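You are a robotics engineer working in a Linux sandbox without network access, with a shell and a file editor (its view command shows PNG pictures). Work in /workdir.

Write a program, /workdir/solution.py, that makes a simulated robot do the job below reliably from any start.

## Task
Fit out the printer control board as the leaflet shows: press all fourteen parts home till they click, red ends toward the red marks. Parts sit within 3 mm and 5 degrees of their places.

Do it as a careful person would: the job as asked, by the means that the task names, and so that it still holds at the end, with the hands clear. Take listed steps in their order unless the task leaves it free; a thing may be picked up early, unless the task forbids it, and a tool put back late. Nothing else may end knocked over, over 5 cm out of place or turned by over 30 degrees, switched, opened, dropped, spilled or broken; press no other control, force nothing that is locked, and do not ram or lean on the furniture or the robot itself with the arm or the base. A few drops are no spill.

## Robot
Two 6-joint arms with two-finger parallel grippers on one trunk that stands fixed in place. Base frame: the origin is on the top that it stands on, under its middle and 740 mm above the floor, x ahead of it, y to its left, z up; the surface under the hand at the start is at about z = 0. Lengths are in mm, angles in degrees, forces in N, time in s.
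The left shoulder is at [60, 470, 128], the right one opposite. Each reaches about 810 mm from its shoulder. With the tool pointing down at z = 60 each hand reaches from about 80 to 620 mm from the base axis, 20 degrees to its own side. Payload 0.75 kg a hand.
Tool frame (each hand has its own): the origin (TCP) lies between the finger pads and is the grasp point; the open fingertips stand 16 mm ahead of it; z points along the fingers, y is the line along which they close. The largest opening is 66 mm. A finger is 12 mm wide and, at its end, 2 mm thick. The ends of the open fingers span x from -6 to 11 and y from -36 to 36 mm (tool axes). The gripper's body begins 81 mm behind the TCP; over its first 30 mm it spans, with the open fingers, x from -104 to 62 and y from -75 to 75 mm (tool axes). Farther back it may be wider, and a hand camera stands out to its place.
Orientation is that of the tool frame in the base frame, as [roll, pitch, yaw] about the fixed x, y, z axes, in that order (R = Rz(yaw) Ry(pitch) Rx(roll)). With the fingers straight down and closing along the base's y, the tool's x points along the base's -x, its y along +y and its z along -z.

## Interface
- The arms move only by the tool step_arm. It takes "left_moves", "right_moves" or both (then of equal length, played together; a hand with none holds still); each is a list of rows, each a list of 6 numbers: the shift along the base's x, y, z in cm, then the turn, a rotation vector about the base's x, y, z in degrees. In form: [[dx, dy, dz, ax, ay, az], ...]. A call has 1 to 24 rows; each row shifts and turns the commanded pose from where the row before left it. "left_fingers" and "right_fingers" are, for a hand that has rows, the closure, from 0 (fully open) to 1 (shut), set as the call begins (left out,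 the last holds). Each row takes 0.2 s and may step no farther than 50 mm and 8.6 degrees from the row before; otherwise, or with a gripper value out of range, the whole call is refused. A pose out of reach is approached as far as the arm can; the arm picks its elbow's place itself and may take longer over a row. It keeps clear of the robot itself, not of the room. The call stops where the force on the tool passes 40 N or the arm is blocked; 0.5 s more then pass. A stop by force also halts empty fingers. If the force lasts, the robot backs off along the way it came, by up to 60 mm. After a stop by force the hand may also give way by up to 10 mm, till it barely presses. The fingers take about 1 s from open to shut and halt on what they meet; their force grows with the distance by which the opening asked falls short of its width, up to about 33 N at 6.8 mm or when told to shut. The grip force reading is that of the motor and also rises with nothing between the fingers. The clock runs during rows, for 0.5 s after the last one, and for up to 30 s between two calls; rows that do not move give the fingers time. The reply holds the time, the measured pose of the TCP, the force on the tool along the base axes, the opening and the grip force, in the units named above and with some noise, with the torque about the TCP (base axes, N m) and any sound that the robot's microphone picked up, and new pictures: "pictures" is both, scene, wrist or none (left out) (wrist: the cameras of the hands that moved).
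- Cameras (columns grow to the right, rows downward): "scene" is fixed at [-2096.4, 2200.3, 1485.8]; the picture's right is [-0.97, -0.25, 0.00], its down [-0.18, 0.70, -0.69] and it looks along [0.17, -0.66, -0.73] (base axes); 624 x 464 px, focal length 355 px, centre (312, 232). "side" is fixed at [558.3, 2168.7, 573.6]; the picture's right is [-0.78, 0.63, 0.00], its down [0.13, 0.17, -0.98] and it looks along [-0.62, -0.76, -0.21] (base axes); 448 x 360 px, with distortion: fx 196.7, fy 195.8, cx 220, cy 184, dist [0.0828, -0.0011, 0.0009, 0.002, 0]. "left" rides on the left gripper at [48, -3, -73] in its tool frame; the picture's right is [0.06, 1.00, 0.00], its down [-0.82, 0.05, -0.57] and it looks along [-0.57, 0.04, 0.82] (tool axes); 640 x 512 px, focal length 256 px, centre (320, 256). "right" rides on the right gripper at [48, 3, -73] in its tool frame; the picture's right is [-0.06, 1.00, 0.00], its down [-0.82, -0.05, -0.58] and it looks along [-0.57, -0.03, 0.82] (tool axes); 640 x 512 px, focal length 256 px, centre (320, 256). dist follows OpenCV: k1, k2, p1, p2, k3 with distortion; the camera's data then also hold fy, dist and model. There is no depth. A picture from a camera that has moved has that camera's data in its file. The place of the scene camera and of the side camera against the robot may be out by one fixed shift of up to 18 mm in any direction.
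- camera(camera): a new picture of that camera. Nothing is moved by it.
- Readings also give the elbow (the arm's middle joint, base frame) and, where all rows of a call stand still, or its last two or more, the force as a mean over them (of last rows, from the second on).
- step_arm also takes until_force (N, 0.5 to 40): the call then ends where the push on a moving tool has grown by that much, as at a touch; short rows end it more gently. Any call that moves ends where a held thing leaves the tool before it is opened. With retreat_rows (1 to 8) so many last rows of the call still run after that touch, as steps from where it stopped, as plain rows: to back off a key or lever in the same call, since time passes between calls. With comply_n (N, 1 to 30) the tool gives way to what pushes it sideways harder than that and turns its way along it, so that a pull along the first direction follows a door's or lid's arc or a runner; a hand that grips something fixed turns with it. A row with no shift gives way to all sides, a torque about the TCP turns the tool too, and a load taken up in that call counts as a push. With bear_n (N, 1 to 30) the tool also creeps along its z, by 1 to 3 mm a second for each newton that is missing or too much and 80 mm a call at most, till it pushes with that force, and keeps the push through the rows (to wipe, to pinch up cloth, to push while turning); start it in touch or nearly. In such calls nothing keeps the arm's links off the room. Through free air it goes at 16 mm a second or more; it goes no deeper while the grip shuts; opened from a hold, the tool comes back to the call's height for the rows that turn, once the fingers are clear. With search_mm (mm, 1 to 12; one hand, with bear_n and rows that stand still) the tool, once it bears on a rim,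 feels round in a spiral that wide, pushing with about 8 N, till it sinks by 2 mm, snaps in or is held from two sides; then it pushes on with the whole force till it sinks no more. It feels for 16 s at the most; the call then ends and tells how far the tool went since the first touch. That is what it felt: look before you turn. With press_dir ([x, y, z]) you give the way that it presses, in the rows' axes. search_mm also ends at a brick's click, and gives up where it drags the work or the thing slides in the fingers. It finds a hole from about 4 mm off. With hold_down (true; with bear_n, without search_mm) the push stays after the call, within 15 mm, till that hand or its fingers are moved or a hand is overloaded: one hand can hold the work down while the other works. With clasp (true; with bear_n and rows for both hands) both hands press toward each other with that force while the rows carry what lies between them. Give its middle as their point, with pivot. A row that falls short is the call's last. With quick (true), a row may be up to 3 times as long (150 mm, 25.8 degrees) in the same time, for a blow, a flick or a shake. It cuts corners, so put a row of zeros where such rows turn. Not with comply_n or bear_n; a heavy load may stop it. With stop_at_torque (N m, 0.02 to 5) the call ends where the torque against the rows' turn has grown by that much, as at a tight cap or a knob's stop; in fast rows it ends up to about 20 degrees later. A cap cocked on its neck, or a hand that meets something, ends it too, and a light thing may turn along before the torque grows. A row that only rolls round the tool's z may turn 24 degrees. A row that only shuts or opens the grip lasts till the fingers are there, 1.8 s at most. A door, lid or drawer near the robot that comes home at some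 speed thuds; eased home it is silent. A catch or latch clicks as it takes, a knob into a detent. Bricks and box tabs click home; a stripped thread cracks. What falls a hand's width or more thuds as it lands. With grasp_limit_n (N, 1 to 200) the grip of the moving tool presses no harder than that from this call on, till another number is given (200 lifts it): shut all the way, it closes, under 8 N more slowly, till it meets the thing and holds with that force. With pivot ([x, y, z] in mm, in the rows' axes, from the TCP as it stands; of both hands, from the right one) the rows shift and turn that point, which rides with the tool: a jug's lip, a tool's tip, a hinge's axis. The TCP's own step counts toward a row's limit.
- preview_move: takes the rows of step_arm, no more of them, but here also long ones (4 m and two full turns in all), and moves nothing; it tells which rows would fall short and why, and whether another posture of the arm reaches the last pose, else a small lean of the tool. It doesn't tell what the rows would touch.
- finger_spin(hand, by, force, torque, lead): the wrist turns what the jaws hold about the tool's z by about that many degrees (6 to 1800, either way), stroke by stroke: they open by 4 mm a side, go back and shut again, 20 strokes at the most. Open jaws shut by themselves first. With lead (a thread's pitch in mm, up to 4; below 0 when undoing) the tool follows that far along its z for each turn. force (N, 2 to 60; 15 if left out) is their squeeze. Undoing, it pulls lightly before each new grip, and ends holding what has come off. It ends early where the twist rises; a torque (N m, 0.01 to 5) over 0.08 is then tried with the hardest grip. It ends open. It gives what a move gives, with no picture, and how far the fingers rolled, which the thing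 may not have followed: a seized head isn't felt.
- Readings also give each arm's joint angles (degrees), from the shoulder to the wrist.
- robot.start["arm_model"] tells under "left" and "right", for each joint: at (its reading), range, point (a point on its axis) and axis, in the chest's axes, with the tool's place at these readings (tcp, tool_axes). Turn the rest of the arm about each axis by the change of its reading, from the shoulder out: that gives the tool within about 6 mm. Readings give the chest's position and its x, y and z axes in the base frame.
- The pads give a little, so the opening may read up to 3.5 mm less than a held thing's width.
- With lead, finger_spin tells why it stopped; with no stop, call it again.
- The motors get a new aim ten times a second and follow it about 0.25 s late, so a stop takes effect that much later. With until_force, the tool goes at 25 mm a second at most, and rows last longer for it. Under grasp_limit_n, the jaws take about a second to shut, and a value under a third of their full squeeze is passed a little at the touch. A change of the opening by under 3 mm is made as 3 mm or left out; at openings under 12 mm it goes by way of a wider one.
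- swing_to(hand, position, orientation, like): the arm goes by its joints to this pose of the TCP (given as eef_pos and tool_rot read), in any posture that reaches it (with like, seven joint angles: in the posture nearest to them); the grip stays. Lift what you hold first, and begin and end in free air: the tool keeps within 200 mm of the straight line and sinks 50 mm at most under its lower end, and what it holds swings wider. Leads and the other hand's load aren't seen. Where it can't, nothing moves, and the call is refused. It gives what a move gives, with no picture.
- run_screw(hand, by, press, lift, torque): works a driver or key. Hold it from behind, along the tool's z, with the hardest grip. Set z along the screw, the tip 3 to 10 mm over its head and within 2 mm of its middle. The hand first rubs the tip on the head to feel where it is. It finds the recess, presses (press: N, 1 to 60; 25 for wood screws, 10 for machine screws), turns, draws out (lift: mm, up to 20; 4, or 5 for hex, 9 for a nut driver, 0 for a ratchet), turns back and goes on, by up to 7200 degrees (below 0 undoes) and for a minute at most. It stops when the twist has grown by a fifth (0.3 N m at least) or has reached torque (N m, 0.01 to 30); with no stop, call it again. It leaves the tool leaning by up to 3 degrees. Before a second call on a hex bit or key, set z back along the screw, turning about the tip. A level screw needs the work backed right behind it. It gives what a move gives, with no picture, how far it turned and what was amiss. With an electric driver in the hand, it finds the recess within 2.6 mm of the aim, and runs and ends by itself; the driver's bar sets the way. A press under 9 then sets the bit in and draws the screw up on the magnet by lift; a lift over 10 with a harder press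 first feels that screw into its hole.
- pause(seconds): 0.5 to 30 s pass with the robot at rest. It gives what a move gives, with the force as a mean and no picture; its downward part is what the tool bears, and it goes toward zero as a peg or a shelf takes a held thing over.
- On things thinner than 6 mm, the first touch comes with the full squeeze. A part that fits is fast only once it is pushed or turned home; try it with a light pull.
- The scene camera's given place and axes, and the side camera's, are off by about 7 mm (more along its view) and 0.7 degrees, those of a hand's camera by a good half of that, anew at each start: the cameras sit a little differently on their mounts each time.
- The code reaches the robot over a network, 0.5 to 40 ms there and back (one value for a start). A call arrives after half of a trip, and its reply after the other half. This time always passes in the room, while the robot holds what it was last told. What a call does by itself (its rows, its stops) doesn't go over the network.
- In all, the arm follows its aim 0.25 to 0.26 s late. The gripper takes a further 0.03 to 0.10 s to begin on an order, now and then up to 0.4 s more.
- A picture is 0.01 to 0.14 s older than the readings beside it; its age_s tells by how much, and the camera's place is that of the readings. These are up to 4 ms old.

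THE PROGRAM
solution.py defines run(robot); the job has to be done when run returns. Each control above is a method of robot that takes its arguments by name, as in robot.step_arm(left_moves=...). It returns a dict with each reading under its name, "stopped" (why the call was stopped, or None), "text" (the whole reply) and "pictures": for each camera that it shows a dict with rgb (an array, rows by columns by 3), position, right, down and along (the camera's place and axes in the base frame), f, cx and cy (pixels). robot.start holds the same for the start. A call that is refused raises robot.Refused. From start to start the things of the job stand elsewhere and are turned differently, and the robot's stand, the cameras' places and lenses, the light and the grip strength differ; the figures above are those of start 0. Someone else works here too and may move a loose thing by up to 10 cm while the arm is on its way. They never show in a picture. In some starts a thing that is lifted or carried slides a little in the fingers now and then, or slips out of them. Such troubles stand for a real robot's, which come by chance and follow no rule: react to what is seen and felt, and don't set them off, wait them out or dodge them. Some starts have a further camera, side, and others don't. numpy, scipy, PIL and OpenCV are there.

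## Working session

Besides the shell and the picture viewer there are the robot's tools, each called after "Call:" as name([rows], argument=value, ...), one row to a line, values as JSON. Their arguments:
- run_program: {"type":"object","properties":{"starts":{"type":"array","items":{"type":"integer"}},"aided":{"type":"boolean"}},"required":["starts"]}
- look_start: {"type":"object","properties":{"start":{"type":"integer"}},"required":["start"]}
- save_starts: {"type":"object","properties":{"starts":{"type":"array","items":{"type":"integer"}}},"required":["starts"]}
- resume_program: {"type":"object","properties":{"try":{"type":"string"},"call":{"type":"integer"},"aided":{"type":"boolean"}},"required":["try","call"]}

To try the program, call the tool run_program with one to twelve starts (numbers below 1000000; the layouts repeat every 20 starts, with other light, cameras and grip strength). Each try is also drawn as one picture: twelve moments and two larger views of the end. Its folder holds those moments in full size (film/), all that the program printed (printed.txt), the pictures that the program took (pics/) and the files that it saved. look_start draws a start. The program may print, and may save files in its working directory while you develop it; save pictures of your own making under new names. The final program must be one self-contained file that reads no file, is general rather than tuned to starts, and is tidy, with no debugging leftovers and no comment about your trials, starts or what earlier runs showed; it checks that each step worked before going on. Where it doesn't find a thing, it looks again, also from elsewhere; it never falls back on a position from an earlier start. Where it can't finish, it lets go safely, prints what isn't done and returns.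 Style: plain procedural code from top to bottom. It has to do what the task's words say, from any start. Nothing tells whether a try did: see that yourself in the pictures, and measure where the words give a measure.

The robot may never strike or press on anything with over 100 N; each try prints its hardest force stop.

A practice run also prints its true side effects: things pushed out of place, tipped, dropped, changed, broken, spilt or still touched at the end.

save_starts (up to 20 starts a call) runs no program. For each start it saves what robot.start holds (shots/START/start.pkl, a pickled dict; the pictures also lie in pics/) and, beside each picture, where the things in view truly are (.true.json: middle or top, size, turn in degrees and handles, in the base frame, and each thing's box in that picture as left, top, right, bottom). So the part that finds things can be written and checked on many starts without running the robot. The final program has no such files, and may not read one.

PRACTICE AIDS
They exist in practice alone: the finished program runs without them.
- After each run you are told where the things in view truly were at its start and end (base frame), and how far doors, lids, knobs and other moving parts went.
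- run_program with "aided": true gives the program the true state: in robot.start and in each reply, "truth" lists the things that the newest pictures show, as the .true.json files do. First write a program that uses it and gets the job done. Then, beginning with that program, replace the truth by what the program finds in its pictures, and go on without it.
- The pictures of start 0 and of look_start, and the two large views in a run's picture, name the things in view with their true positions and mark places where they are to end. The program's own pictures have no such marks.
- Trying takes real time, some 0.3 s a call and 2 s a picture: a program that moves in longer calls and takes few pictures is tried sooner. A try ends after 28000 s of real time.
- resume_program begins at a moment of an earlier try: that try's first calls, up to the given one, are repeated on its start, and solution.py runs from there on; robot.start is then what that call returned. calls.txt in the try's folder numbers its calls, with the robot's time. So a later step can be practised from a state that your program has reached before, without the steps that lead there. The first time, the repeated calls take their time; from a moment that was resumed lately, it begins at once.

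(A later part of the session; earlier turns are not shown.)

```bash
cd /workdir; cat src/a_geo.py src/b_models.py src/c_vis.py
```

```text
"""Fits out the printer control board.

The hand cameras find the board and measure the soft arms against it. Then each part is found on the table by matching
a model of it, taken up, watched in the hand, set over its socket and pressed till it clicks.
"""
import cv2
import numpy as np
from scipy.spatial import ConvexHull
from scipy.spatial.transform import Rotation

inv = np.linalg.inv
norm = np.linalg.norm


# Poses and solids. Lengths are in mm, angles in degrees; a pose is a 4 x 4 matrix.

def frame(p=(0, 0, 0), turn=(0, 0, 0)):
    """Pose from a shift and a rotation vector."""
    T = np.eye(4)
    T[:3, :3] = cv2.Rodrigues(np.radians(np.array(turn, float)))[0]
    T[:3, 3] = p
    return T


def twist(T):
    """Shift and rotation vector of a pose, as six numbers."""
    return np.r_[T[:3, 3], Rotation.from_matrix(T[:3, :3]).as_rotvec(degrees=True)]


def apply(T, points):
    return np.asarray(points, float) @ T[:3, :3].T + T[:3, 3]


def raised(T, by):
    return frame((0, 0, by)) @ T


def hull(points, paint):
    """A convex solid: its corners, its face planes and its paint."""
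    points = np.array(points, float)
    return points, np.unique(ConvexHull(points).equations.round(4) + 0.0, axis=0), paint


def box(x, y, sx, sy, z0, z1, paint, bevel=0.0):
    half = np.array([sx, sy, z1 - z0]) / 2
    corners = np.array([(a, b, c) for a in (-1, 1) for b in (-1, 1) for c in (-1, 1)])
    cuts = bevel * (1 - np.eye(3)) if bevel else np.zeros((1, 3))
    return hull(np.vstack([corners * (half - cut) for cut in cuts]) + (x, y, (z0 + z1) / 2), paint)


def drum(x, y, diameter, z0, z1, paint, sides=16):
    angles = np.arange(sides) * 2 * np.pi / sides
    return hull([(x + diameter / 2 * np.cos(a), y + diameter / 2 * np.sin(a), z) for a in angles for z in (z0, z1)], paint)


def shell(x, y, sx, sy, wall, z0, z1, paint):
    return ([box(x + a * (sx - wall) / 2, y, wall, sy, z0, z1, paint) for a in (-1, 1)]
            + [box(x, y + a * (sy - wall) / 2, sx - 2 * wall, wall, z0, z1, paint) for a in (-1, 1)])


def corners_of(solids):
    return np.vstack([solid[0] for solid in solids])


def moved(solids, T):
    return [(apply(T, points), planes @ inv(T), paint) for points, planes, paint in solids]


def loosely(T, point, shift, turn):
    """Spread of a pose in its own frame, from spreads of a shift and of a turn about one of its points along the outer axes."""
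    A = np.zeros((6, 6))
    A[:3, :3] = A[3:, 3:] = T[:3, :3].T
    A[:3, 3:] = np.radians(np.cross(np.array(point, float), T[:3, :3])).T
    return A @ np.diag(np.r_[shift, turn] ** 2.0) @ A.T


# What the things look like.

BLACK, SILVER, RED, YELLOW, GREEN, BLUE, PURPLE, LIME, ORANGE, GOLD, SOCKET, PRINT, WOOD, MAT = range(14)
PAINTS = np.array([(52, 48, 44), (195, 182, 162), (205, 50, 42), (250, 220, 55), (82, 168, 80), (58, 95, 175), (100, 48, 108),
                   (150, 165, 98), (210, 113, 48), (180, 130, 60), (75, 72, 70), (215, 205, 185), (205, 175, 115), (80, 100, 130)], 'f')


def header(count, y):
    """Two rows of pins with their plastic strips."""
    return ([box(0, s * y, 2.54 * count, 2.5, 5.6, 8.1, BLACK) for s in (-1, 1)]
            + [box((k - (count - 1) / 2) * 2.54, s * y, 0.7, 0.7, 0, 10.1, GOLD) for s in (-1, 1) for k in range(count)])


def fuse(paint):
    return dict(size=(19, 5.5, 19), key=paint, fine=[], depth=6.5, grips=[(0, 19, (0, 0, 13.5), True)],
                solids=[box(0, 0, 19, 5.5, 6.5, 19, paint, 0.7)] + [box(s * 4.55, 0, 5.1, 0.8, 0, 7, SILVER) for s in (-1, 1)])


# A part's frame has its origin at the pin tips, z up and x toward the red end. 'depth' is how far it goes into its
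# socket; a grip is the axis that the fingers close along, the width there, the place of the fingertips, and whether
# the part can be pressed home in it.
KINDS = {
    'display': dict(size=(46, 32, 15.7), key=LIME, fine=header(12, 14), depth=5.6,
                    grips=[(0, 46, (0, 0, 3.5), True), (1, 32, (0, 0, 3), False)], solids=[
        box(0, 0, 46, 32, 8.1, 9.7, BLUE), box(-1.9, 0, 38.2, 23, 9.7, 15.55, BLACK), box(-1.9, 0, 35, 20.2, 15.55, 15.7, LIME),
        box(20.6, 0, 4.6, 18, 9.7, 12.3, RED)]),
    'processor': dict(size=(53, 26, 13.6), key=RED, fine=header(15, 11.5), depth=5.6,
                      grips=[(0, 52, (0, 0, 3.5), True), (1, 26, (0, 0, 3), False)], solids=[
        box(0, 0, 52, 26, 8.1, 9.7, BLACK), box(6.1, 0, 18, 17.2, 9.7, 13, SILVER), box(22.3, 0, 6.9, 18, 9.7, 11.5, RED),
        box(-23.1, 0, 7.6, 8.8, 9.7, 13.6, SILVER)]),
    'driver': dict(size=(20.5, 15.5, 22.9), key=BLUE, fine=header(8, 6.35), depth=5.6,
                   grips=[(1, 10.1, (-1, 0, 14), True), (0, 12.7, (-1.7, 0, 16), True)], solids=[
        box(0, 0, 20.5, 15.5, 8.1, 9.7, PURPLE), box(-1.7, 0, 12.7, 10.1, 9.7, 11.9, BLUE), box(7.9, 0, 4.3, 9.3, 9.7, 12.4, RED),
        *[box(-1.7, 2.25 * k, 12.7, 1.1, 11.9, 22.9, BLUE) for k in range(-2, 3)]]),
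    'relay': dict(size=(22, 16, 30), key=BLUE, fine=[], depth=8, grips=[(0, 22, (0, 0, 16), True), (1, 16, (0, 0, 16), True)], solids=[
        box(0, 0, 22, 16, 8, 30, BLUE, 0.8), *[box(6 * s, 0, 0.8, 6, 0, 8, GOLD) for s in (-1, 1)]]),
    'yellow fuse': fuse(YELLOW),
    'red fuse': fuse(RED),
    'knob': dict(size=(18, 18, 16.3), key=SILVER, fine=[], depth=10, grips=[(0, 18, (0, 0, 5), True)], solids=[
        drum(0, 0, 17.8, 0, 16, BLACK), drum(0, 0, 14.2, 16, 16.3, SILVER)]),
    'terminal': dict(size=(17, 14, 24.5), key=GREEN, fine=[], depth=8, grips=[(0, 17, (0, 0, 14), True), (1, 14, (0, 0, 14), True)], solids=[
        box(0, 0, 17, 14, 8, 24, GREEN, 0.5), box(0, 0, 14.8, 7, 0, 9, GREEN, 0.5),
        *[box(5.1 * k, 4.6 * s, 2.85, 2.85, 24, 24.6 if s else 24.1, ORANGE if s else BLACK) for k in (-1, 0, 1) for s in (-1, 0, 1)]])}


def outline_of(kind, T):
    return apply(T, corners_of(KINDS[kind]['solids'] + KINDS[kind]['fine']))


# The board's frame has its origin in the middle of the printed face, x toward the drivers and y toward the fuses.
# The sockets in the order of the leaflet's steps, the low parts of a step first: the kind of part, the middle of the mouth, and the part's turn.
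SOCKETS = [('display', (-42, -8, 8.4), -90), ('processor', (-2, -26, 8.4), -90),
           *[('driver', (34, y, 8.4), 180) for y in (75, 37, -1, -39)],
           ('red fuse', (-4, 80, 8.5), 90), ('yellow fuse', (-38, 80, 8.5), 90), ('relay', (-10, 42, 10), 90), ('relay', (-42, 42, 10), 90),
           ('knob', (-42, -52, 20), 0), *[('terminal', (x, -84, 10), 90) for x in (40, 2, -36)]]
BOARD_HEIGHT = 20
BOARD = [box(0, 0, 143.6, 229.6, -18, -9, WOOD), box(0, 0, 124, 208, -1.6, 0, PRINT),
         box(-42, -35, 18, 4, 0, 0.1, RED), box(-2, -56, 18, 4, 0, 0.1, RED),
         box(-38, 80, 14, 26, 0, 0.1, YELLOW), box(-4, 80, 14, 26, 0, 0.1, RED),
         box(-38, 80, 6.8, 20.4, 0, 8.5, SOCKET), box(-4, 80, 6.8, 20.4, 0, 8.5, SOCKET),
         box(-56, -8, 5.6, 33.4, 0, 8.4, SOCKET), box(-28, -8, 5.6, 33.4, 0, 8.4, SOCKET),
         box(-13.4, -26, 5.6, 41.1, 0, 8.4, SOCKET), box(9.4, -26, 5.6, 41.1, 0, 8.4, SOCKET),
         box(-42, -52, 12, 12, 0, 7, SILVER), drum(-42, -52, 5, 7, 20, SILVER, 8),
         *[solid for y in (75, 37, -1, -39) for solid in (
             box(18, y, 4, 14, 0, 0.1, RED), drum(34, y, 5, 0, 6, SOCKET, 8),
             box(34, y - 6.35, 23.3, 5.6, 0, 8.4, SOCKET), box(34, y + 6.35, 23.3, 5.6, 0, 8.4, SOCKET))],
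         *[box(x, y, 15.2, 9.6, 0, 10, SOCKET) for x in (-10, -42) for y in (36, 48)],
         *[solid for x in (40, 2, -36) for solid in shell(x, -84, 11.4, 19.4, 2.4, 0, 10, GREEN)]]

# The rest of the work place, in the same frame: the mats, the rack's plate and holders, and the scrap tray.
MATS = [box(-10, 10, 300, 500, -20, -18, MAT), box(-10, 480, 300, 420, -20, -18, MAT)]
PLATE = box(-5, -175, 250, 44, -20, -15, SOCKET)
FIXTURES = ([box(x, -175, width, 21, -15, -6, SOCKET) for x, width in ((94, 13), (42, 13), (-9, 13), (-65, 8), (-110, 8))]
            + shell(5, 336, 87, 112, 5, -18, 4, RED))
GROUND = [box(0, 30, 220, 330, -19, -18, MAT)]

# The foot and the post between the arms, in the base frame.
MAST = [box(0, 0, 100, 100, 0, 80, BLACK), box(-40, 0, 130, 50, 80, 400, BLACK)]


def fingers(gap):
    """The fingers' four bars, in the tool's frame."""
    return [hull([(edge + slant * d + w * (width + widening * d), s * (gap / 2 + y), 16 - d) for d in (0, 54) for w in (0, 1)
                  for y in (0.105 * d, 1.44 + thickening * d)], BLACK)
            for s in (-1, 1) for edge, slant, width, widening, thickening in ((8.29, 0.194, -9.6, 0, 0.448), (-1.63, -0.379, 9, -0.011, 0.422))]


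def knuckles(gap):
    """The fingers' roots, drawn generously."""
    profile = (6, -26), (17, -26), (28, -42), (28, -58), (6, -58)
    return ([hull([(x, s * (gap / 2 + y), z) for y in (3, 26) for x, z in profile], BLACK) for s in (-1, 1)]
            + [box(-6, s * (gap / 2 + 14), 50, 24, -72, -34, BLACK) for s in (-1, 1)])


# Drawing the models and fitting them to pictures.

def render(bodies, lens, window, scale, up):
    """Draws (solids, pose in the camera) pairs. Gives inverse depth, face number, and each face's body, paint and shade."""
    f, cx, cy = lens
    u0, v0, u1, v1 = window
    xs = (((np.arange(round((u1 - u0) * scale)) + 0.5) / scale + u0 - cx) / f).astype('f')
    ys = (((np.arange(round((v1 - v0) * scale)) + 0.5) / scale + v0 - cy) / f).astype('f')
    near = np.zeros((len(ys), len(xs)), 'f')
    face = np.zeros(near.shape, np.int32)
    owners, paints, shades = [-1], [0], [0]
    for index, (solids, T) in enumerate(bodies):
        for points, planes, paint in solids:
            q = points @ T[:3, :3].T + T[:3, 3]
            if q[:, 2].max() < 1:
                continue
            q = q[:, :2] / np.maximum(q[:, 2:], 1e-3)
            i0, i1 = np.searchsorted(xs, (q[:, 0].min(), q[:, 0].max()))
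            j0, j1 = np.searchsorted(ys, (q[:, 1].min(), q[:, 1].max()))
            if i0 == i1 or j0 == j1:
                continue
            n = planes[:, :3] @ T[:3, :3].T
            d = planes[:, 3] - n @ T[:3, 3] + 1e-7
            front = d > 0
            if not front.any():
                continue
            k = (-n / d[:, None]).astype('f')
            w = (k[:, :1] * xs[i0:i1])[:, None, :] + (k[:, 1:2] * ys[j0:j1] + k[:, 2:])[:, :, None]
            entry = w[front].min(0)
            hit = (entry > w[~front].max(0)) & (entry > near[j0:j1, i0:i1])
            near[j0:j1, i0:i1][hit] = entry[hit]
            face[j0:j1, i0:i1][hit] = len(owners) + w[:, hit][front].argmin(0)
            owners += [index] * int(front.sum())
            paints += [paint] * int(front.sum())
            shades += list(0.62 + 0.38 * np.clip(n[front] @ up, -0.4, 1))
    return near, face, np.array(owners), np.array(paints), np.array(shades, 'f')[:, None]


def cover_of(shot, bodies):
    height, width = shot['rgb'].shape[:2]
    face = render(bodies, shot['lens'], (0, 0, width, height), 0.5, shot['up'])[1]
    return cv2.resize((face > 0).astype('u1'), (width, height), interpolation=cv2.INTER_NEAREST) > 0


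def project(lens, points):
    return points[..., :2] / np.maximum(points[..., 2:], 1e-3) * lens[0] + lens[1:]


def window_of(shot, solids, T, margin):
    uv = project(shot['lens'], apply(T, corners_of(solids)))
    size = shot['rgb'].shape[1::-1]
    return (*np.clip(uv.min(0) - margin, 0, size).astype(int), *np.clip(uv.max(0) + margin + 1, 0, size).astype(int))


def fill_in(image, known, sigma):
    """The image with its unknown pixels filled from the known ones around them."""
    known = known.astype('f')[..., None]
    total, weight = image * known, known + 0
    for s, share in ((sigma, 1e-2), (4 * sigma, 1e-4)):
        total = total + share * cv2.GaussianBlur(image * known, (0, 0), s)
        weight = weight + share * cv2.GaussianBlur(known, (0, 0), s)[..., None]
    return total / (weight + 1e-9)


def grow(mask, by):
    return cv2.dilate(mask.astype('u1'), cv2.getStructuringElement(cv2.MORPH_ELLIPSE, (2 * by + 1,) * 2)) > 0


def sample(image, uv):
    return cv2.remap(image, uv.astype('f'), None, cv2.INTER_LINEAR, borderMode=cv2.BORDER_REPLICATE)


def match_edges(shot, solids, T, others, reach, scale, own_colours=False):
    """Finds the edges of the drawn body in the picture, each along its normal."""
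    window = u0, v0, u1, v1 = window_of(shot, solids, T, reach + 6)
    if min(u1 - u0, v1 - v0) < 12:
        return None
    near, face, owners, paints, shades = render([(solids, T)] + others, shot['lens'], window, scale, shot['up'])
    colours = PAINTS[paints] * shades
    real = shot['rgb'][v0:v1, u0:u1]
    size = (u1 - u0, v1 - v0)
    small = cv2.resize(face, size, interpolation=cv2.INTER_NEAREST_EXACT)
    hidden = shot['hidden'][v0:v1, u0:u1]
    if own_colours:
        clean = cv2.morphologyEx(small.astype('f'), cv2.MORPH_GRADIENT, np.ones((3, 3))) == 0
        trust = (np.where(clean, 1, 0.15) * (small > 0) * ~hidden).ravel()
        count = np.bincount(small.ravel(), trust, len(colours))[:, None]
        total = np.stack([np.bincount(small.ravel(), trust * real[..., c].ravel(), len(colours)) for c in range(3)], 1)
        alike = (paints[:, None] == paints) & (owners[:, None] == owners)
        colours = colours * (alike @ total + 8 * colours) / (alike @ (count * colours) + 8 * colours + 1e-3)
        colours = ((total + 3 * colours) / (count + 3)).astype('f')
    drawn = cv2.resize(colours[face], size, interpolation=cv2.INTER_AREA)
    cover = cv2.resize((face > 0).astype('f'), size, interpolation=cv2.INTER_AREA)
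    if cover.min() < 1:
        drawn += (1 - cover[..., None]) * fill_in(real, ~grow((cover > 0) | hidden, min(reach, 3)), 2)
    drawn = cv2.GaussianBlur(drawn, (0, 0), 0.7)
    gx, gy = cv2.Sobel(drawn, -1, 1, 0) / 8, cv2.Sobel(drawn, -1, 0, 1) / 8
    xx, xy, yy = (gx * gx).sum(2), (gx * gy).sum(2), (gy * gy).sum(2)
    strength = np.sqrt(xx + yy)
    angle = 0.5 * np.arctan2(2 * xy, xx - yy)
    nearest = cv2.resize(cv2.dilate(near, np.ones((2 * scale + 1,) * 2)), size, interpolation=cv2.INTER_NEAREST_EXACT)
    own = cv2.resize(cv2.dilate(near * (owners[face] == 0), np.ones((2 * scale + 1,) * 2)), size, interpolation=cv2.INTER_NEAREST_EXACT)
    usable = (strength > 5) & (own > 0) & (own == nearest) & ~grow(hidden, 2)
    usable[:3] = usable[-3:] = usable[:, :3] = usable[:, -3:] = False
    v, u = np.nonzero(usable)
    if len(u) < 20:
        return None
    uv, n = np.c_[u, v].astype('f'), np.c_[np.cos(angle[v, u]), np.sin(angle[v, u])]
    ridge = np.flatnonzero(strength[v, u] >= sample(strength, np.stack([uv + n, uv - n], 1)).max(1))
    ridge = ridge[::len(ridge) // 1500 + 1]
    if len(ridge) < 12:
        return None
    u, v, uv, n = u[ridge], v[ridge], uv[ridge], n[ridge]
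    along = np.c_[-n[:, 1], n[:, 0]]

    def slopes(image, half):
        line = uv[:, None] + np.arange(-half, half + 0.1, 0.5)[None, :, None] * n[:, None]
        profile = sum(sample(image, line + k * along[:, None]) for k in (-1, 0, 1)) / 3
        return profile[:, 2:] - profile[:, :-2], profile.mean((1, 2))

    wanted, level = slopes(drawn, 2.5)
    seen, light = slopes(real, 2.5 + reach)
    seen = np.lib.stride_tricks.sliding_window_view(seen, wanted.shape[1], axis=1)
    energy = (wanted ** 2).sum((1, 2))[:, None] + 1e-3
    floor = energy * (0.3 * (light + 20) / (level + 20))[:, None] ** 2
    fit = np.einsum('nkcs,nsc->nk', seen, wanted) / np.sqrt(energy * ((seen ** 2).sum((2, 3)) + floor + 150))
    shifts = np.arange(-reach, reach + 0.1, 0.5)
    k = (fit * np.exp(-0.3 * (shifts / reach) ** 2))[:, 1:-1].argmax(1) + 1
    a, b, c = (fit[np.arange(len(k)), k + j] for j in (-1, 0, 1))
    offset = shifts[k] + 0.5 * np.clip(0.5 * (a - c) / np.minimum(a - 2 * b + c, -1e-6), -1, 1)
    weight = np.clip((b - 0.35) / 0.45, 0, 1) ** 2
    rays = np.c_[(uv + [u0 + 0.5, v0 + 0.5] - shot['lens'][1:]) / shot['lens'][0], np.ones(len(uv))]
    pull = np.c_[n, -(n * rays[:, :2]).sum(1)] * (shot['lens'][0] * own[v, u])[:, None] @ T[:3, :3]
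    points = apply(inv(T), rays / own[v, u][:, None])
    return dict(J=np.c_[pull, np.radians(np.cross(points, pull))], offset=offset, weight=weight,
                drawn=drawn, real=real, inside=(own > 0) & ~hidden)


def fit_pose(shot, solids, T, spread, reaches, others=(), scale=1, own_colours=False, prior=None):
    """Refines a body's pose in the camera. Gives the pose, the share of its edges that fit, and the information matrix."""
    prior = T if prior is None else prior
    stiff = np.diag(1 / np.array(spread, float) ** 2) if np.ndim(spread) == 1 else inv(spread)
    for reach in reaches:
        m = match_edges(shot, solids, T, list(others), reach, scale, own_colours and reach <= 3)
        if m is None:
            return prior, 0.0, np.zeros((6, 6))
        x, back = np.zeros(6), twist(inv(T) @ prior)
        for tolerance in np.array([1, 0.7, 0.5, 0.35, 0.25, 0.25]) * reach + 0.2:
            w = 0.3 * m['weight'] / (1 + ((m['offset'] - m['J'] @ x) / tolerance) ** 2) ** 2
            information = m['J'].T @ (m['J'] * w[:, None])
            x = np.linalg.solve(information + stiff, m['J'].T @ (w * m['offset']) + stiff @ back)
        T = T @ frame(x[:3], x[3:])
    return T, float(np.mean(m['weight'] * (abs(m['offset'] - m['J'] @ x) < 0.8))), information


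def contrast(image, known, sigma):
    """Log colour less its local mean, and zero where unknown."""
    log, known = np.log(image + 25), known.astype('f')[..., None]
    mean = cv2.GaussianBlur(log * known, (0, 0), sigma) / (cv2.GaussianBlur(known, (0, 0), sigma)[..., None] + 1e-4)
    return cv2.GaussianBlur((log - mean) * known, (0, 0), 0.8)


def ground_point(shot, uv, height):
    ray = shot['pose'][:3, :3] @ np.r_[(np.array(uv) - shot['lens'][1:]) / shot['lens'][0], 1]
    return shot['pose'][:3, 3] + ray * (height - shot['pose'][2, 3]) / min(ray[2], -0.05)


def search_pose(shot, solids, ground, guesses):
    """Rough poses of a large flat body in the camera, where its drawing best matches the picture; the best first."""
    height, width = shot['hidden'].shape
    size = (width // 4, height // 4)
    real = contrast(cv2.resize(shot['rgb'], size, interpolation=cv2.INTER_AREA), cv2.resize(shot['hidden'].astype('f'), size) < 0.01, 5)

    def slid(T, reach):
        C = inv(shot['pose']) @ T
        _, face, owners, paints, shades = render([(solids, C), (ground, C)], shot['lens'], (0, 0, width, height), 0.25, shot['up'])
        own = (owners[face] == 0) & ~shot['hidden'][2::4, 2::4]
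        if own.sum() < 200:
            return 0, T
        drawn = contrast((PAINTS[paints] * shades)[face], face > 0, 5)
        match = cv2.matchTemplate(np.pad(real, ((reach, reach), (reach, reach), (0, 0))), drawn, cv2.TM_CCORR) / norm(drawn)
        _, score, _, at = cv2.minMaxLoc(match)
        uv = 4 * np.argwhere(own).mean(0)[::-1]
        return score, frame(ground_point(shot, uv + 4 * (np.array(at) - reach), T[2, 3]) - ground_point(shot, uv, T[2, 3])) @ T

    found = sorted((slid(slid(T, 20)[1], 6) for T in guesses), key=lambda f: -f[0])[:3]
    for step in (1, 1, 0.6, 0.4, 0.25):
        for change in np.diag([0, 0, 14, 4, 4, 4])[2:] * step:
            found = [max(f, *[slid(f[1] @ frame(s * change[:3], s * change[3:]), 4) for s in (-1, 1)], key=lambda f: f[0]) for f in found]
    return [inv(shot['pose']) @ T for score, T in sorted(found, key=lambda f: -f[0])]
```

```bash
cd /workdir; cat src/d_find.py src/h_survey.py
```

```text
# Finding loose parts.

UPRIGHT, ON_FACE, ON_END, ON_HEAD = (0, 0, 0), (90, 0, 0), (0, 90, 0), (180, 0, 0)
RESTS = {'display': [(UPRIGHT, 360)], 'processor': [(UPRIGHT, 360)], 'knob': [(UPRIGHT, 1)],
         'driver': [(UPRIGHT, 360), ((101.6, 0, 0), 360), ((-101.6, 0, 0), 360), ((0, -99.5, 0), 360), (ON_HEAD, 360)],
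         'relay': [(UPRIGHT, 180), (ON_FACE, 360), (ON_END, 360), (ON_HEAD, 180)],
         'terminal': [(UPRIGHT, 180), (ON_FACE, 360), (ON_END, 360), (ON_HEAD, 180)],
         'yellow fuse': [(ON_FACE, 360)], 'red fuse': [(ON_FACE, 360)]}


def paint_costs():
    """For each colour, on a grid, and each paint: how unlikely that paint is to look so, with shade and glare."""
    colours = np.log(np.stack(np.meshgrid(*[np.arange(24, 276, 8, dtype='f')] * 3, indexing='ij'), -1))
    costs = np.full((32, 32, 32, GOLD + 1), 8, 'f')
    for paint in range(GOLD + 1):
        for gain in np.exp(np.arange(-1, 0.5, 0.1)):
            for glare in (0, 10, 22, 36, 52, 70, 90, 115, 145, 180):
                seen = np.log(np.minimum(gain * PAINTS[paint] + glare * np.array([1, 0.96, 0.9]), 255) + 20).astype('f')
                cost = ((colours - seen) ** 2).sum(-1) / 0.11 ** 2 + (np.log(gain / 0.85) / 0.36) ** 2 + (glare / 14) ** 0.6
                costs[..., paint] = np.minimum(costs[..., paint], cost)
    return costs


PAINT_COSTS = paint_costs()


def middle(kind, T):
    return apply(T, (0, 0, KINDS[kind]['size'][2] / 2))


def resting(kind, rest, place, yaw):
    """Pose of a part that rests this way with its middle over this place."""
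    T = frame(turn=rest) @ frame((0, 0, -KINDS[kind]['size'][2] / 2))
    return frame(place, (0, 0, yaw)) @ raised(T, -outline_of(kind, T)[:, 2].min())


def costs_of(image):
    cells = np.clip(image / 8, 0, 31).astype(int)
    return PAINT_COSTS[cells[..., 0], cells[..., 1], cells[..., 2]]


def weigh_colours(shot, floor, scenery):
    """Notes for each paint how much better it explains each pixel than the table round that pixel does."""
    image = cv2.GaussianBlur(shot['rgb'], (0, 0), 0.6)
    covered = shot['hidden'] | grow(cover_of(shot, scenery), 2)
    pixels = shot['lens'][0] / (shot['pose'][2, 3] - floor)
    small = cv2.resize(image, None, fx=0.25, fy=0.25, interpolation=cv2.INTER_AREA)
    known = cv2.resize(covered.astype('f'), small.shape[1::-1], interpolation=cv2.INTER_AREA) == 0
    small = np.where(known[..., None], small, fill_in(small, known, 3)).astype('u1')
    plain = cv2.resize(cv2.medianBlur(small, int(9 * pixels) * 2 + 1), image.shape[1::-1])
    change = np.log((image + 20) / (plain.astype('f') + 20))
    light = change.mean(2)
    tint = ((change - light[..., None]) ** 2).sum(2)
    strange = np.minimum(tint / 0.07 ** 2 + (light / np.where(light > 0, 0.12, 0.2)) ** 2, 10)
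    full = (strange[..., None] - costs_of(image)).astype('f') * ~covered[..., None]
    half = (full[::2, ::2] + full[1::2, ::2] + full[::2, 1::2] + full[1::2, 1::2]) / 4
    return dict(shot, scenery=scenery, pixels=pixels, support=full,
                maps={scale: np.pad(m, ((40, 40), (40, 40), (0, 0))) for scale, m in ((1, full), (0.5, half))})


def overlap(shot, kind, T, reach):
    """Slides the drawn part over the evidence. Gives the best sum in square mm, its mean, and the pose shifted level to there."""
    solids, C = KINDS[kind]['solids'], inv(shot['pose'])
    centre = apply(C, middle(kind, T))
    pixels = shot['lens'][0] / centre[2]
    scale = 1 if pixels < 1.6 else 0.5
    u0, v0, u1, v1 = window_of(shot, solids, C @ T, 1)
    u0, v0, u1, v1 = u0 // 2 * 2, v0 // 2 * 2, u1 // 2 * 2, v1 // 2 * 2
    if min(u1 - u0, v1 - v0) < 6:
        return -1e9, 0, T
    _, face, _, paints, _ = render([(solids, C @ T)], shot['lens'], (u0, v0, u1, v1), scale, shot['up'])
    slide = min(int(reach * pixels * scale) + 1, 40)
    patch = shot['maps'][scale][int(v0 * scale) + 40 - slide:int(v1 * scale) + 40 + slide, int(u0 * scale) + 40 - slide:int(u1 * scale) + 40 + slide]
    drawn = np.where(face > 0, paints[face], -1)
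    total = sum(cv2.matchTemplate(np.ascontiguousarray(patch[..., paint]), (drawn == paint).astype('f'), cv2.TM_CCORR) for paint in set(paints[1:]))
    _, best, _, at = cv2.minMaxLoc(total + np.zeros((2 * slide + 1,) * 2, 'f'))
    place = ground_point(shot, project(shot['lens'], centre) + (np.array(at) - slide) / scale, middle(kind, T)[2])
    return best / (pixels * scale) ** 2, best / max((face > 0).sum(), 1), frame(place - middle(kind, T)) @ T


def in_sight(shot, points):
    """The share of these points that the picture shows."""
    u, v = project(shot['lens'], apply(inv(shot['pose']), points)).T
    height, width = shot['hidden'].shape
    inside = (u > 2) & (u < width - 2) & (v > 2) & (v < height - 2)
    return (~shot['hidden'][v[inside].astype(int), u[inside].astype(int)]).sum() / len(u)


def fit_part(shot, kind, T, scenery, spread, reaches, by_size=0.03):
    """Refines a part's pose by its edges. Gives the pose, the share of edges that fit, and how sure this picture alone is."""
    C, centre = inv(shot['pose']), (0, 0, KINDS[kind]['size'][2] / 2)
    seen, edges, information = fit_pose(shot, KINDS[kind]['solids'], C @ T, spread, reaches, scenery, 2, True)
    ray = np.r_[apply(inv(seen), (0, 0, 0)) - centre, 0, 0, 0] * by_size
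    doubt = inv(information + np.eye(6) / 900) + np.outer(ray, ray) + loosely(T, centre, [0.2] * 3, [1.2] * 3)
    return shot['pose'] @ seen, edges, doubt


def blend(estimates):
    """The mean of (pose, spread) pairs."""
    T = estimates[-1][0]
    total = sum(inv(spread) for _, spread in estimates)
    x = np.linalg.solve(total, sum(inv(spread) @ twist(inv(T) @ pose) for pose, spread in estimates))
    return T @ frame(x[:3], x[3:])


def on_table(kind, T, shift, turn):
    return loosely(T, (0, 0, KINDS[kind]['size'][2] / 2), shift, turn)


def judge(shot, kind, T, lean=1):
    """Refines a guess and rates it by its edges, its colours, and how well its main colour keeps within its outline."""
    solids, C = KINDS[kind]['solids'], inv(shot['pose'])
    if in_sight(shot, apply(T, corners_of(solids))) < 0.6:
        return None
    pixels = shot['lens'][0] / apply(C, middle(kind, T))[2]
    T, edges, doubt = fit_part(shot, kind, T, shot['scenery'], on_table(kind, T, (3, 3, 1), (lean, lean, 10)), (4, 3, 2) if pixels > 1.4 else (3, 2))
    score, mean, _ = overlap(shot, kind, T, 0)
    if mean < 0.5:
        return None
    window = u0, v0, u1, v1 = window_of(shot, solids, C @ T, 9)
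    inside = grow(render([(solids, C @ T)], shot['lens'], window, 1, shot['up'])[1] > 0, 1)
    ring = grow(inside, int(3 * pixels) + 1) & ~inside & ~shot['hidden'][v0:v1, u0:u1]
    spill = np.maximum(shot['support'][v0:v1, u0:u1, KINDS[kind]['key']], 0)[ring].sum() / (ring.sum() + 1)
    rating = mean + 5.6 * edges - 1.6 * spill
    if kind == 'knob':
        cap = apply(C @ T, [(x, y, 16.3) for x in np.arange(-3.5, 4) for y in np.arange(-3.5, 4)])
        shine = sample(shot['rgb'], project(shot['lens'], cap)[None] - 0.5).mean(2)
        rating -= 12 * max(0.85 - shine.min() / (shine.max() + 1), 0)
    return dict(kind=kind, pose=T, doubt=doubt, rating=rating, weight=np.log(score) + 1.3 * edges, pixels=pixels)


def judge_under_glare(shot, kind, T, lean):
    """Refines and rates a known part by its edges alone, where glare has turned it white."""
    T, edges, doubt = fit_part(shot, kind, T, shot['scenery'], on_table(kind, T, (3, 3, 1), (lean, lean, 10)), (4, 3, 2))
    centre = apply(inv(shot['pose']), middle(kind, T))
    if edges < 0.35 or sample(shot['rgb'], project(shot['lens'], centre)[None, None]).min() < 200:
        return None
    return dict(kind=kind, pose=T, doubt=doubt, rating=4 + 5.6 * edges, weight=1.3 * edges, pixels=shot['lens'][0] / centre[2])


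def guess_poses(shot, kind, uv, floor):
    """The best few ways for a part to lie with its main colour at a place in the picture."""
    spot = corners_of([s for s in KINDS[kind]['solids'] if s[2] == KINDS[kind]['key']]).mean(0)
    tried = []
    for rest, period in RESTS[kind]:
        ring = []
        for yaw in range(0, period, 20):
            T = resting(kind, rest, (0, 0, floor), yaw)
            ring.append(overlap(shot, kind, frame(ground_point(shot, uv, apply(T, spot)[2]) - apply(T, spot)) @ T, 7))
        tried += [t for k, t in enumerate(ring) if t[1] > 0.8 and t[0] >= max(ring[k - 1][0], ring[(k + 1) % len(ring)][0])]
    tried.sort(key=lambda t: -t[0])
    poses = []
    for score, mean, T in tried[:7]:
        if score > 0.7 * tried[0][0]:
            about = frame(middle(kind, T))
            poses.append(max([(score, mean, T)] + [overlap(shot, kind, about @ frame(turn=(0, 0, turn)) @ inv(about) @ T, 2) for turn in (7, -7)],
                             key=lambda t: t[0])[2])
    return poses


def find_parts(shot, kinds, floor, wanted):
    """Rated guesses at parts of these kinds in a picture, at places that pass the test 'wanted'."""
    found = []
    for kind in kinds:
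        evidence = np.maximum(shot['support'][..., KINDS[kind]['key']], 0)
        blobs = cv2.GaussianBlur(evidence, (0, 0), (1.5 if kind == 'processor' else 3.5) * shot['pixels'])
        peaks = (blobs == cv2.dilate(blobs, np.ones((int(16 * shot['pixels']),) * 2))) & (blobs > 1.2)
        peaks = [(u, v) for v, u in sorted(zip(*np.nonzero(peaks)), key=lambda at: -blobs[at]) if wanted(ground_point(shot, (u, v), floor + 10))]
        found += [judge(shot, kind, T) for uv in peaks[:12] for T in guess_poses(shot, kind, uv, floor)]
    return [part for part in found if part]


def without_doubles(found):
    kept = []
    for part in sorted(found, key=lambda p: -p['weight']):
        if not any(same_place(other, part) for other in kept):
            kept.append(part)
    return kept


def same_place(a, b):
    """Whether the middle of one part lies in or close to the other."""
    for part, other in ((a, b), (b, a)):
        size = np.array(KINDS[part['kind']]['size'])
        at = np.r_[middle(other['kind'], other['pose'])[:2], middle(part['kind'], part['pose'])[2]]
        if (abs(apply(inv(part['pose']), at) - (0, 0, size[2] / 2)) < size / 2 + 3).all():
            return True
    return False


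# Surveying the table.

SPOTS = np.array([(x, y, 8) for x in range(30, 571, 15) for y in range(-450, 421, 15)], float)


def measure_leaflet(job):
    """Finds the leaflet's foot, where the table's shade gives way to white paper."""
    ahead, across = np.meshgrid(np.arange(145.0, 215), np.arange(-110, 111, 4.0), indexing='ij')
    places = apply(job['board'], np.stack([ahead, across, np.full(ahead.shape, -BOARD_HEIGHT)], -1))
    feet = []
    for arm in job['arms']:
        for shot in arm['shots']:
            shot = place_shot(arm, shot)
            shown = [in_sight(shot, column) == 1 for column in places.transpose(1, 0, 2)]
            if sum(shown) > 12:
                profile = np.median(sample(shot['rgb'], project(shot['lens'], apply(inv(shot['pose']), places[:, shown])) - 0.5).min(2), axis=1)
                feet.append(ahead[np.argmax(profile[4:] - profile[:-4]), 0] - 4)
    if len(feet) > 2:
        job['leaflet'] = np.median(feet)


def spots_in_view(arm, camera):
    """Which spots of the table a camera pose shows well."""
    uv = project(arm['lens'], apply(inv(camera), SPOTS))
    u, v = np.clip(uv, 0, np.array(arm['clear'].shape[::-1]) - 1).astype(int).T
    return arm['clear'][v, u] & (norm(SPOTS - camera[:3, 3], axis=1) < min(350, 1.35 * camera[2, 3]))


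def survey_views(job, arm):
    shot = [shot for shot in arm['shots'] if shot['gap'] > 60][-1]
    arm.update(lens=shot['lens'], clear=~grow(np.pad(shot['hidden'], 1, constant_values=True), 16)[1:-1, 1:-1])
    boxes = obstacles(job)
    views = [viewing(arm, np.array([x, y, 0]), 250, yaw, tilt, slant=7) for x in range(70, 561, 70) for y in range(-385, 386, 70)
             for yaw, tilt in ((0, 0), (0, -15), (90, 0), (-90, 0), (180, 12), (-50 * SIDE[arm['hand']], -15))]
    return [dict(arm=arm, pose=T, spots=spots_in_view(arm, T @ arm['mount']), uses=0) for T in views if usable_view(job, arm, boxes, T, 90)]


def on_the_table(job, places):
    """Whether a loose part can be at these places."""
    x, y, _ = np.moveaxis(apply(inv(job['board']), places), -1, 0)
    return ((abs(x) > 62) | (abs(y) > 106)) & (x < job['leaflet'] + 35) & (norm(places[..., :2], axis=-1) > 50) & (places[..., 0] > 0)


def look_from(job, arm, T):
    """Takes a picture of the table with open fingers, and notes where the table is plain."""
    take_turn(job, arm)
    travel(job, arm, T, picture=True, **{arm['hand'] + '_fingers': 0.0})
    shot = take_shot(arm)
    C = inv(shot['pose'])
    tone = cv2.GaussianBlur(np.log(shot['rgb'] + 25), (0, 0), 1.5)
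    busy = norm(np.dstack([cv2.Sobel(tone, -1, 1, 0), cv2.Sobel(tone, -1, 0, 1)]), axis=2) / 8 > 0.05
    places = np.dstack([MAP_PLACES, np.full(MAP_SHAPE, floor_of(job))])
    u, v = np.moveaxis(np.clip(project(shot['lens'], apply(C, places)), 0, np.array(busy.shape[::-1]) - 1).astype(int), -1, 0)
    shown = arm['clear'][v, u] & (norm(places - shot['pose'][:3, 3], axis=2) < 1.5 * shot['pose'][2, 3])
    job['plain'][shown] = ~grow(busy, 1)[v, u][shown]
    job['free'] = cv2.distanceTransform(job['plain'].astype('u1'), cv2.DIST_L2, 3) * CELL
    return weigh_colours(shot, floor_of(job) + 1, [(board_solids(job), C @ job['board'])])


def note_part(job, part):
    """Lists a loose part, unless a better sight of that place is listed, or it is a poor sight of what close looks did not confirm."""
    part['trust'] = part['rating'] + 2 * np.log(part['pixels'])
    if part['trust'] < 8 and any(other['kind'] == part['kind'] and other['trust'] < 8 and same_place(other, part) for other in job['dismissed']):
        return
    rivals = [other for other in job['loose'] if same_place(other, part)]
    if all(other['trust'] < part['trust'] for other in rivals):
        job['loose'] = [other for other in job['loose'] if not any(other is rival for rival in rivals)] + [part]


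def open_sockets(job):
    return [index for index in range(len(SOCKETS)) if index not in job['seated']]


def kinds_to_find(job):
    return sorted({SOCKETS[index][0] for index in open_sockets(job)})


def survey(job, enough, least):
    """Looks at what has been seen least, from fresh places, till enough parts are listed or a view would show less than so many new spots."""
    while not enough():
        worth = 0.15 ** job['looked'] * on_the_table(job, SPOTS)
        gains = [worth[view['spots']].sum() * 0.5 ** view['uses'] * (1 if view['arm'] is job['active'] else 0.7) for view in job['views']]
        if max(gains) < least:
            return
        view = job['views'][np.argmax(gains)]
        shot = look_from(job, view['arm'], view['pose'])
        job['looked'] += view['spots']
        view['uses'] += 1
        found = find_parts(shot, kinds_to_find(job), floor_of(job) + 1,
                           lambda place: on_the_table(job, place) and norm(place - shot['pose'][:3, 3]) < 380)
        for part in without_doubles([part for part in found if part['rating'] > 5.5]):
            if part['rating'] > 6.3:
                note_part(job, part)


def listed(job, kind, trust):
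    return [part for part in job['loose'] if part['kind'] == kind and part['trust'] > trust]


def forget(job, part):
    job['loose'] = [other for other in job['loose'] if other is not part]


def close_views(job, arm, place, shots):
    """Two views of a place from different sides, and from other sides than these pictures."""
    boxes, views = obstacles(job), []
    offset = job['chance'].uniform(0, 30)
    used = [ray / norm(ray) for shot in shots for ray in [shot['pose'][:3, 3] - place]]
    for distance in (150, 175, 205, 240):
        for yaw in np.arange(0, 360, 30) + offset:
            for tilt, roll in ((-10, 0), (0, 0), (12, 0), (28, 0), (0, 18), (0, -18), (-22, 0), (-12, 18), (-12, -18), (40, 0)):
                T = viewing(arm, place, distance, yaw, tilt, roll, 16)
                if usable_view(job, arm, boxes, T, 55):
                    ray = ((T @ arm['mount'])[:3, 3] - place) / distance
                    merit = 5 * min(ray[2], 0.88) - distance / 80 + 12 * min([norm(ray - other) for other in used] + [0.6])
                    views.append((T, ray, backward(arm['hand'], T), merit))
        if len(views) > 20 and not shots:
            break
    pairs = [(a[3] + b[3] + 6 * min(norm(a[1] - b[1]), 0.65) - (abs(a[2] - b[2]).max() + 0.3 * abs(a[2] - arm['q']).max()) / 100
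              + job['chance'].uniform(0, 0.3), a[0], b[0]) for a in views for b in views]
    return max(pairs, key=lambda pair: pair[0])[1:] if pairs else ()


def parts_near(job, shots, part):
    """The parts that these pictures together show at and round the place of a listed one."""
    place = middle(part['kind'], part['pose'])
    guesses = [guess for shot in shots for guess in find_parts(shot, kinds_to_find(job), floor_of(job) + 1,
                                                               lambda at: norm(at[:2] - place[:2]) < 50) if guess['rating'] > 4]
    guesses = [guess for guess in guesses if guess['weight'] > max(other['weight'] for other in guesses if same_place(other, guess)) - 0.6]
    found = []
    for guess in guesses + [part]:
        level, lean = grounded(job, guess['kind'], guess['pose'])
        views = [judge(shot, guess['kind'], guess['pose'], lean) for shot in shots]
        if guess is part and part['trust'] > 9 and len(shots) > 2:
            views = [view or judge_under_glare(shot, part['kind'], part['pose'], lean) for view, shot in zip(views, shots)]
        views = sorted(filter(None, views), key=lambda view: -view['rating'])[:2]
        if not views:
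            continue
        ratings = [view['rating'] for view in views] + [2]
        T = blend([(level, on_table(guess['kind'], level, (9, 9, 1.1), (lean + 0.5, lean + 0.5, 20)))]
                  + [(view['pose'], view['doubt']) for view in views])
        found.append(dict(kind=guess['kind'], pose=T, rating=0.7 * max(ratings) + 0.3 * sorted(ratings)[-2], pixels=views[0]['pixels'],
                          weight=np.mean([view['weight'] for view in views]) - 0.5 * (len(views) < 2)))
    return without_doubles([other for other in found if other['rating'] > 6])


def examine(job, arm, part):
    """Looks closely at a listed part from two sides, and from more where it does not show, as under glare.
    Lists what is there. Gives the part anew, or None."""
    kind, place, shots = part['kind'], middle(part['kind'], part['pose']), []
    for _ in range(3):
        shots += [look_from(job, arm, T) for T in close_views(job, arm, place, shots)]
        found = parts_near(job, shots, part)
        nearest = min([other for other in found if other['kind'] == kind], default=None, key=lambda other: norm(middle(kind, other['pose']) - place))
        if nearest:
            break
    forget(job, part)
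    if nearest:
        job['loose'] = [other for other in job['loose'] if not same_place(other, nearest)]
        note_part(job, nearest)
        nearest['trust'] = max(nearest['trust'], min(part['trust'], 10))
    else:
        job['dismissed'].append(part)
    for other in found:
        if other is not nearest:
            note_part(job, other)
    return nearest
```

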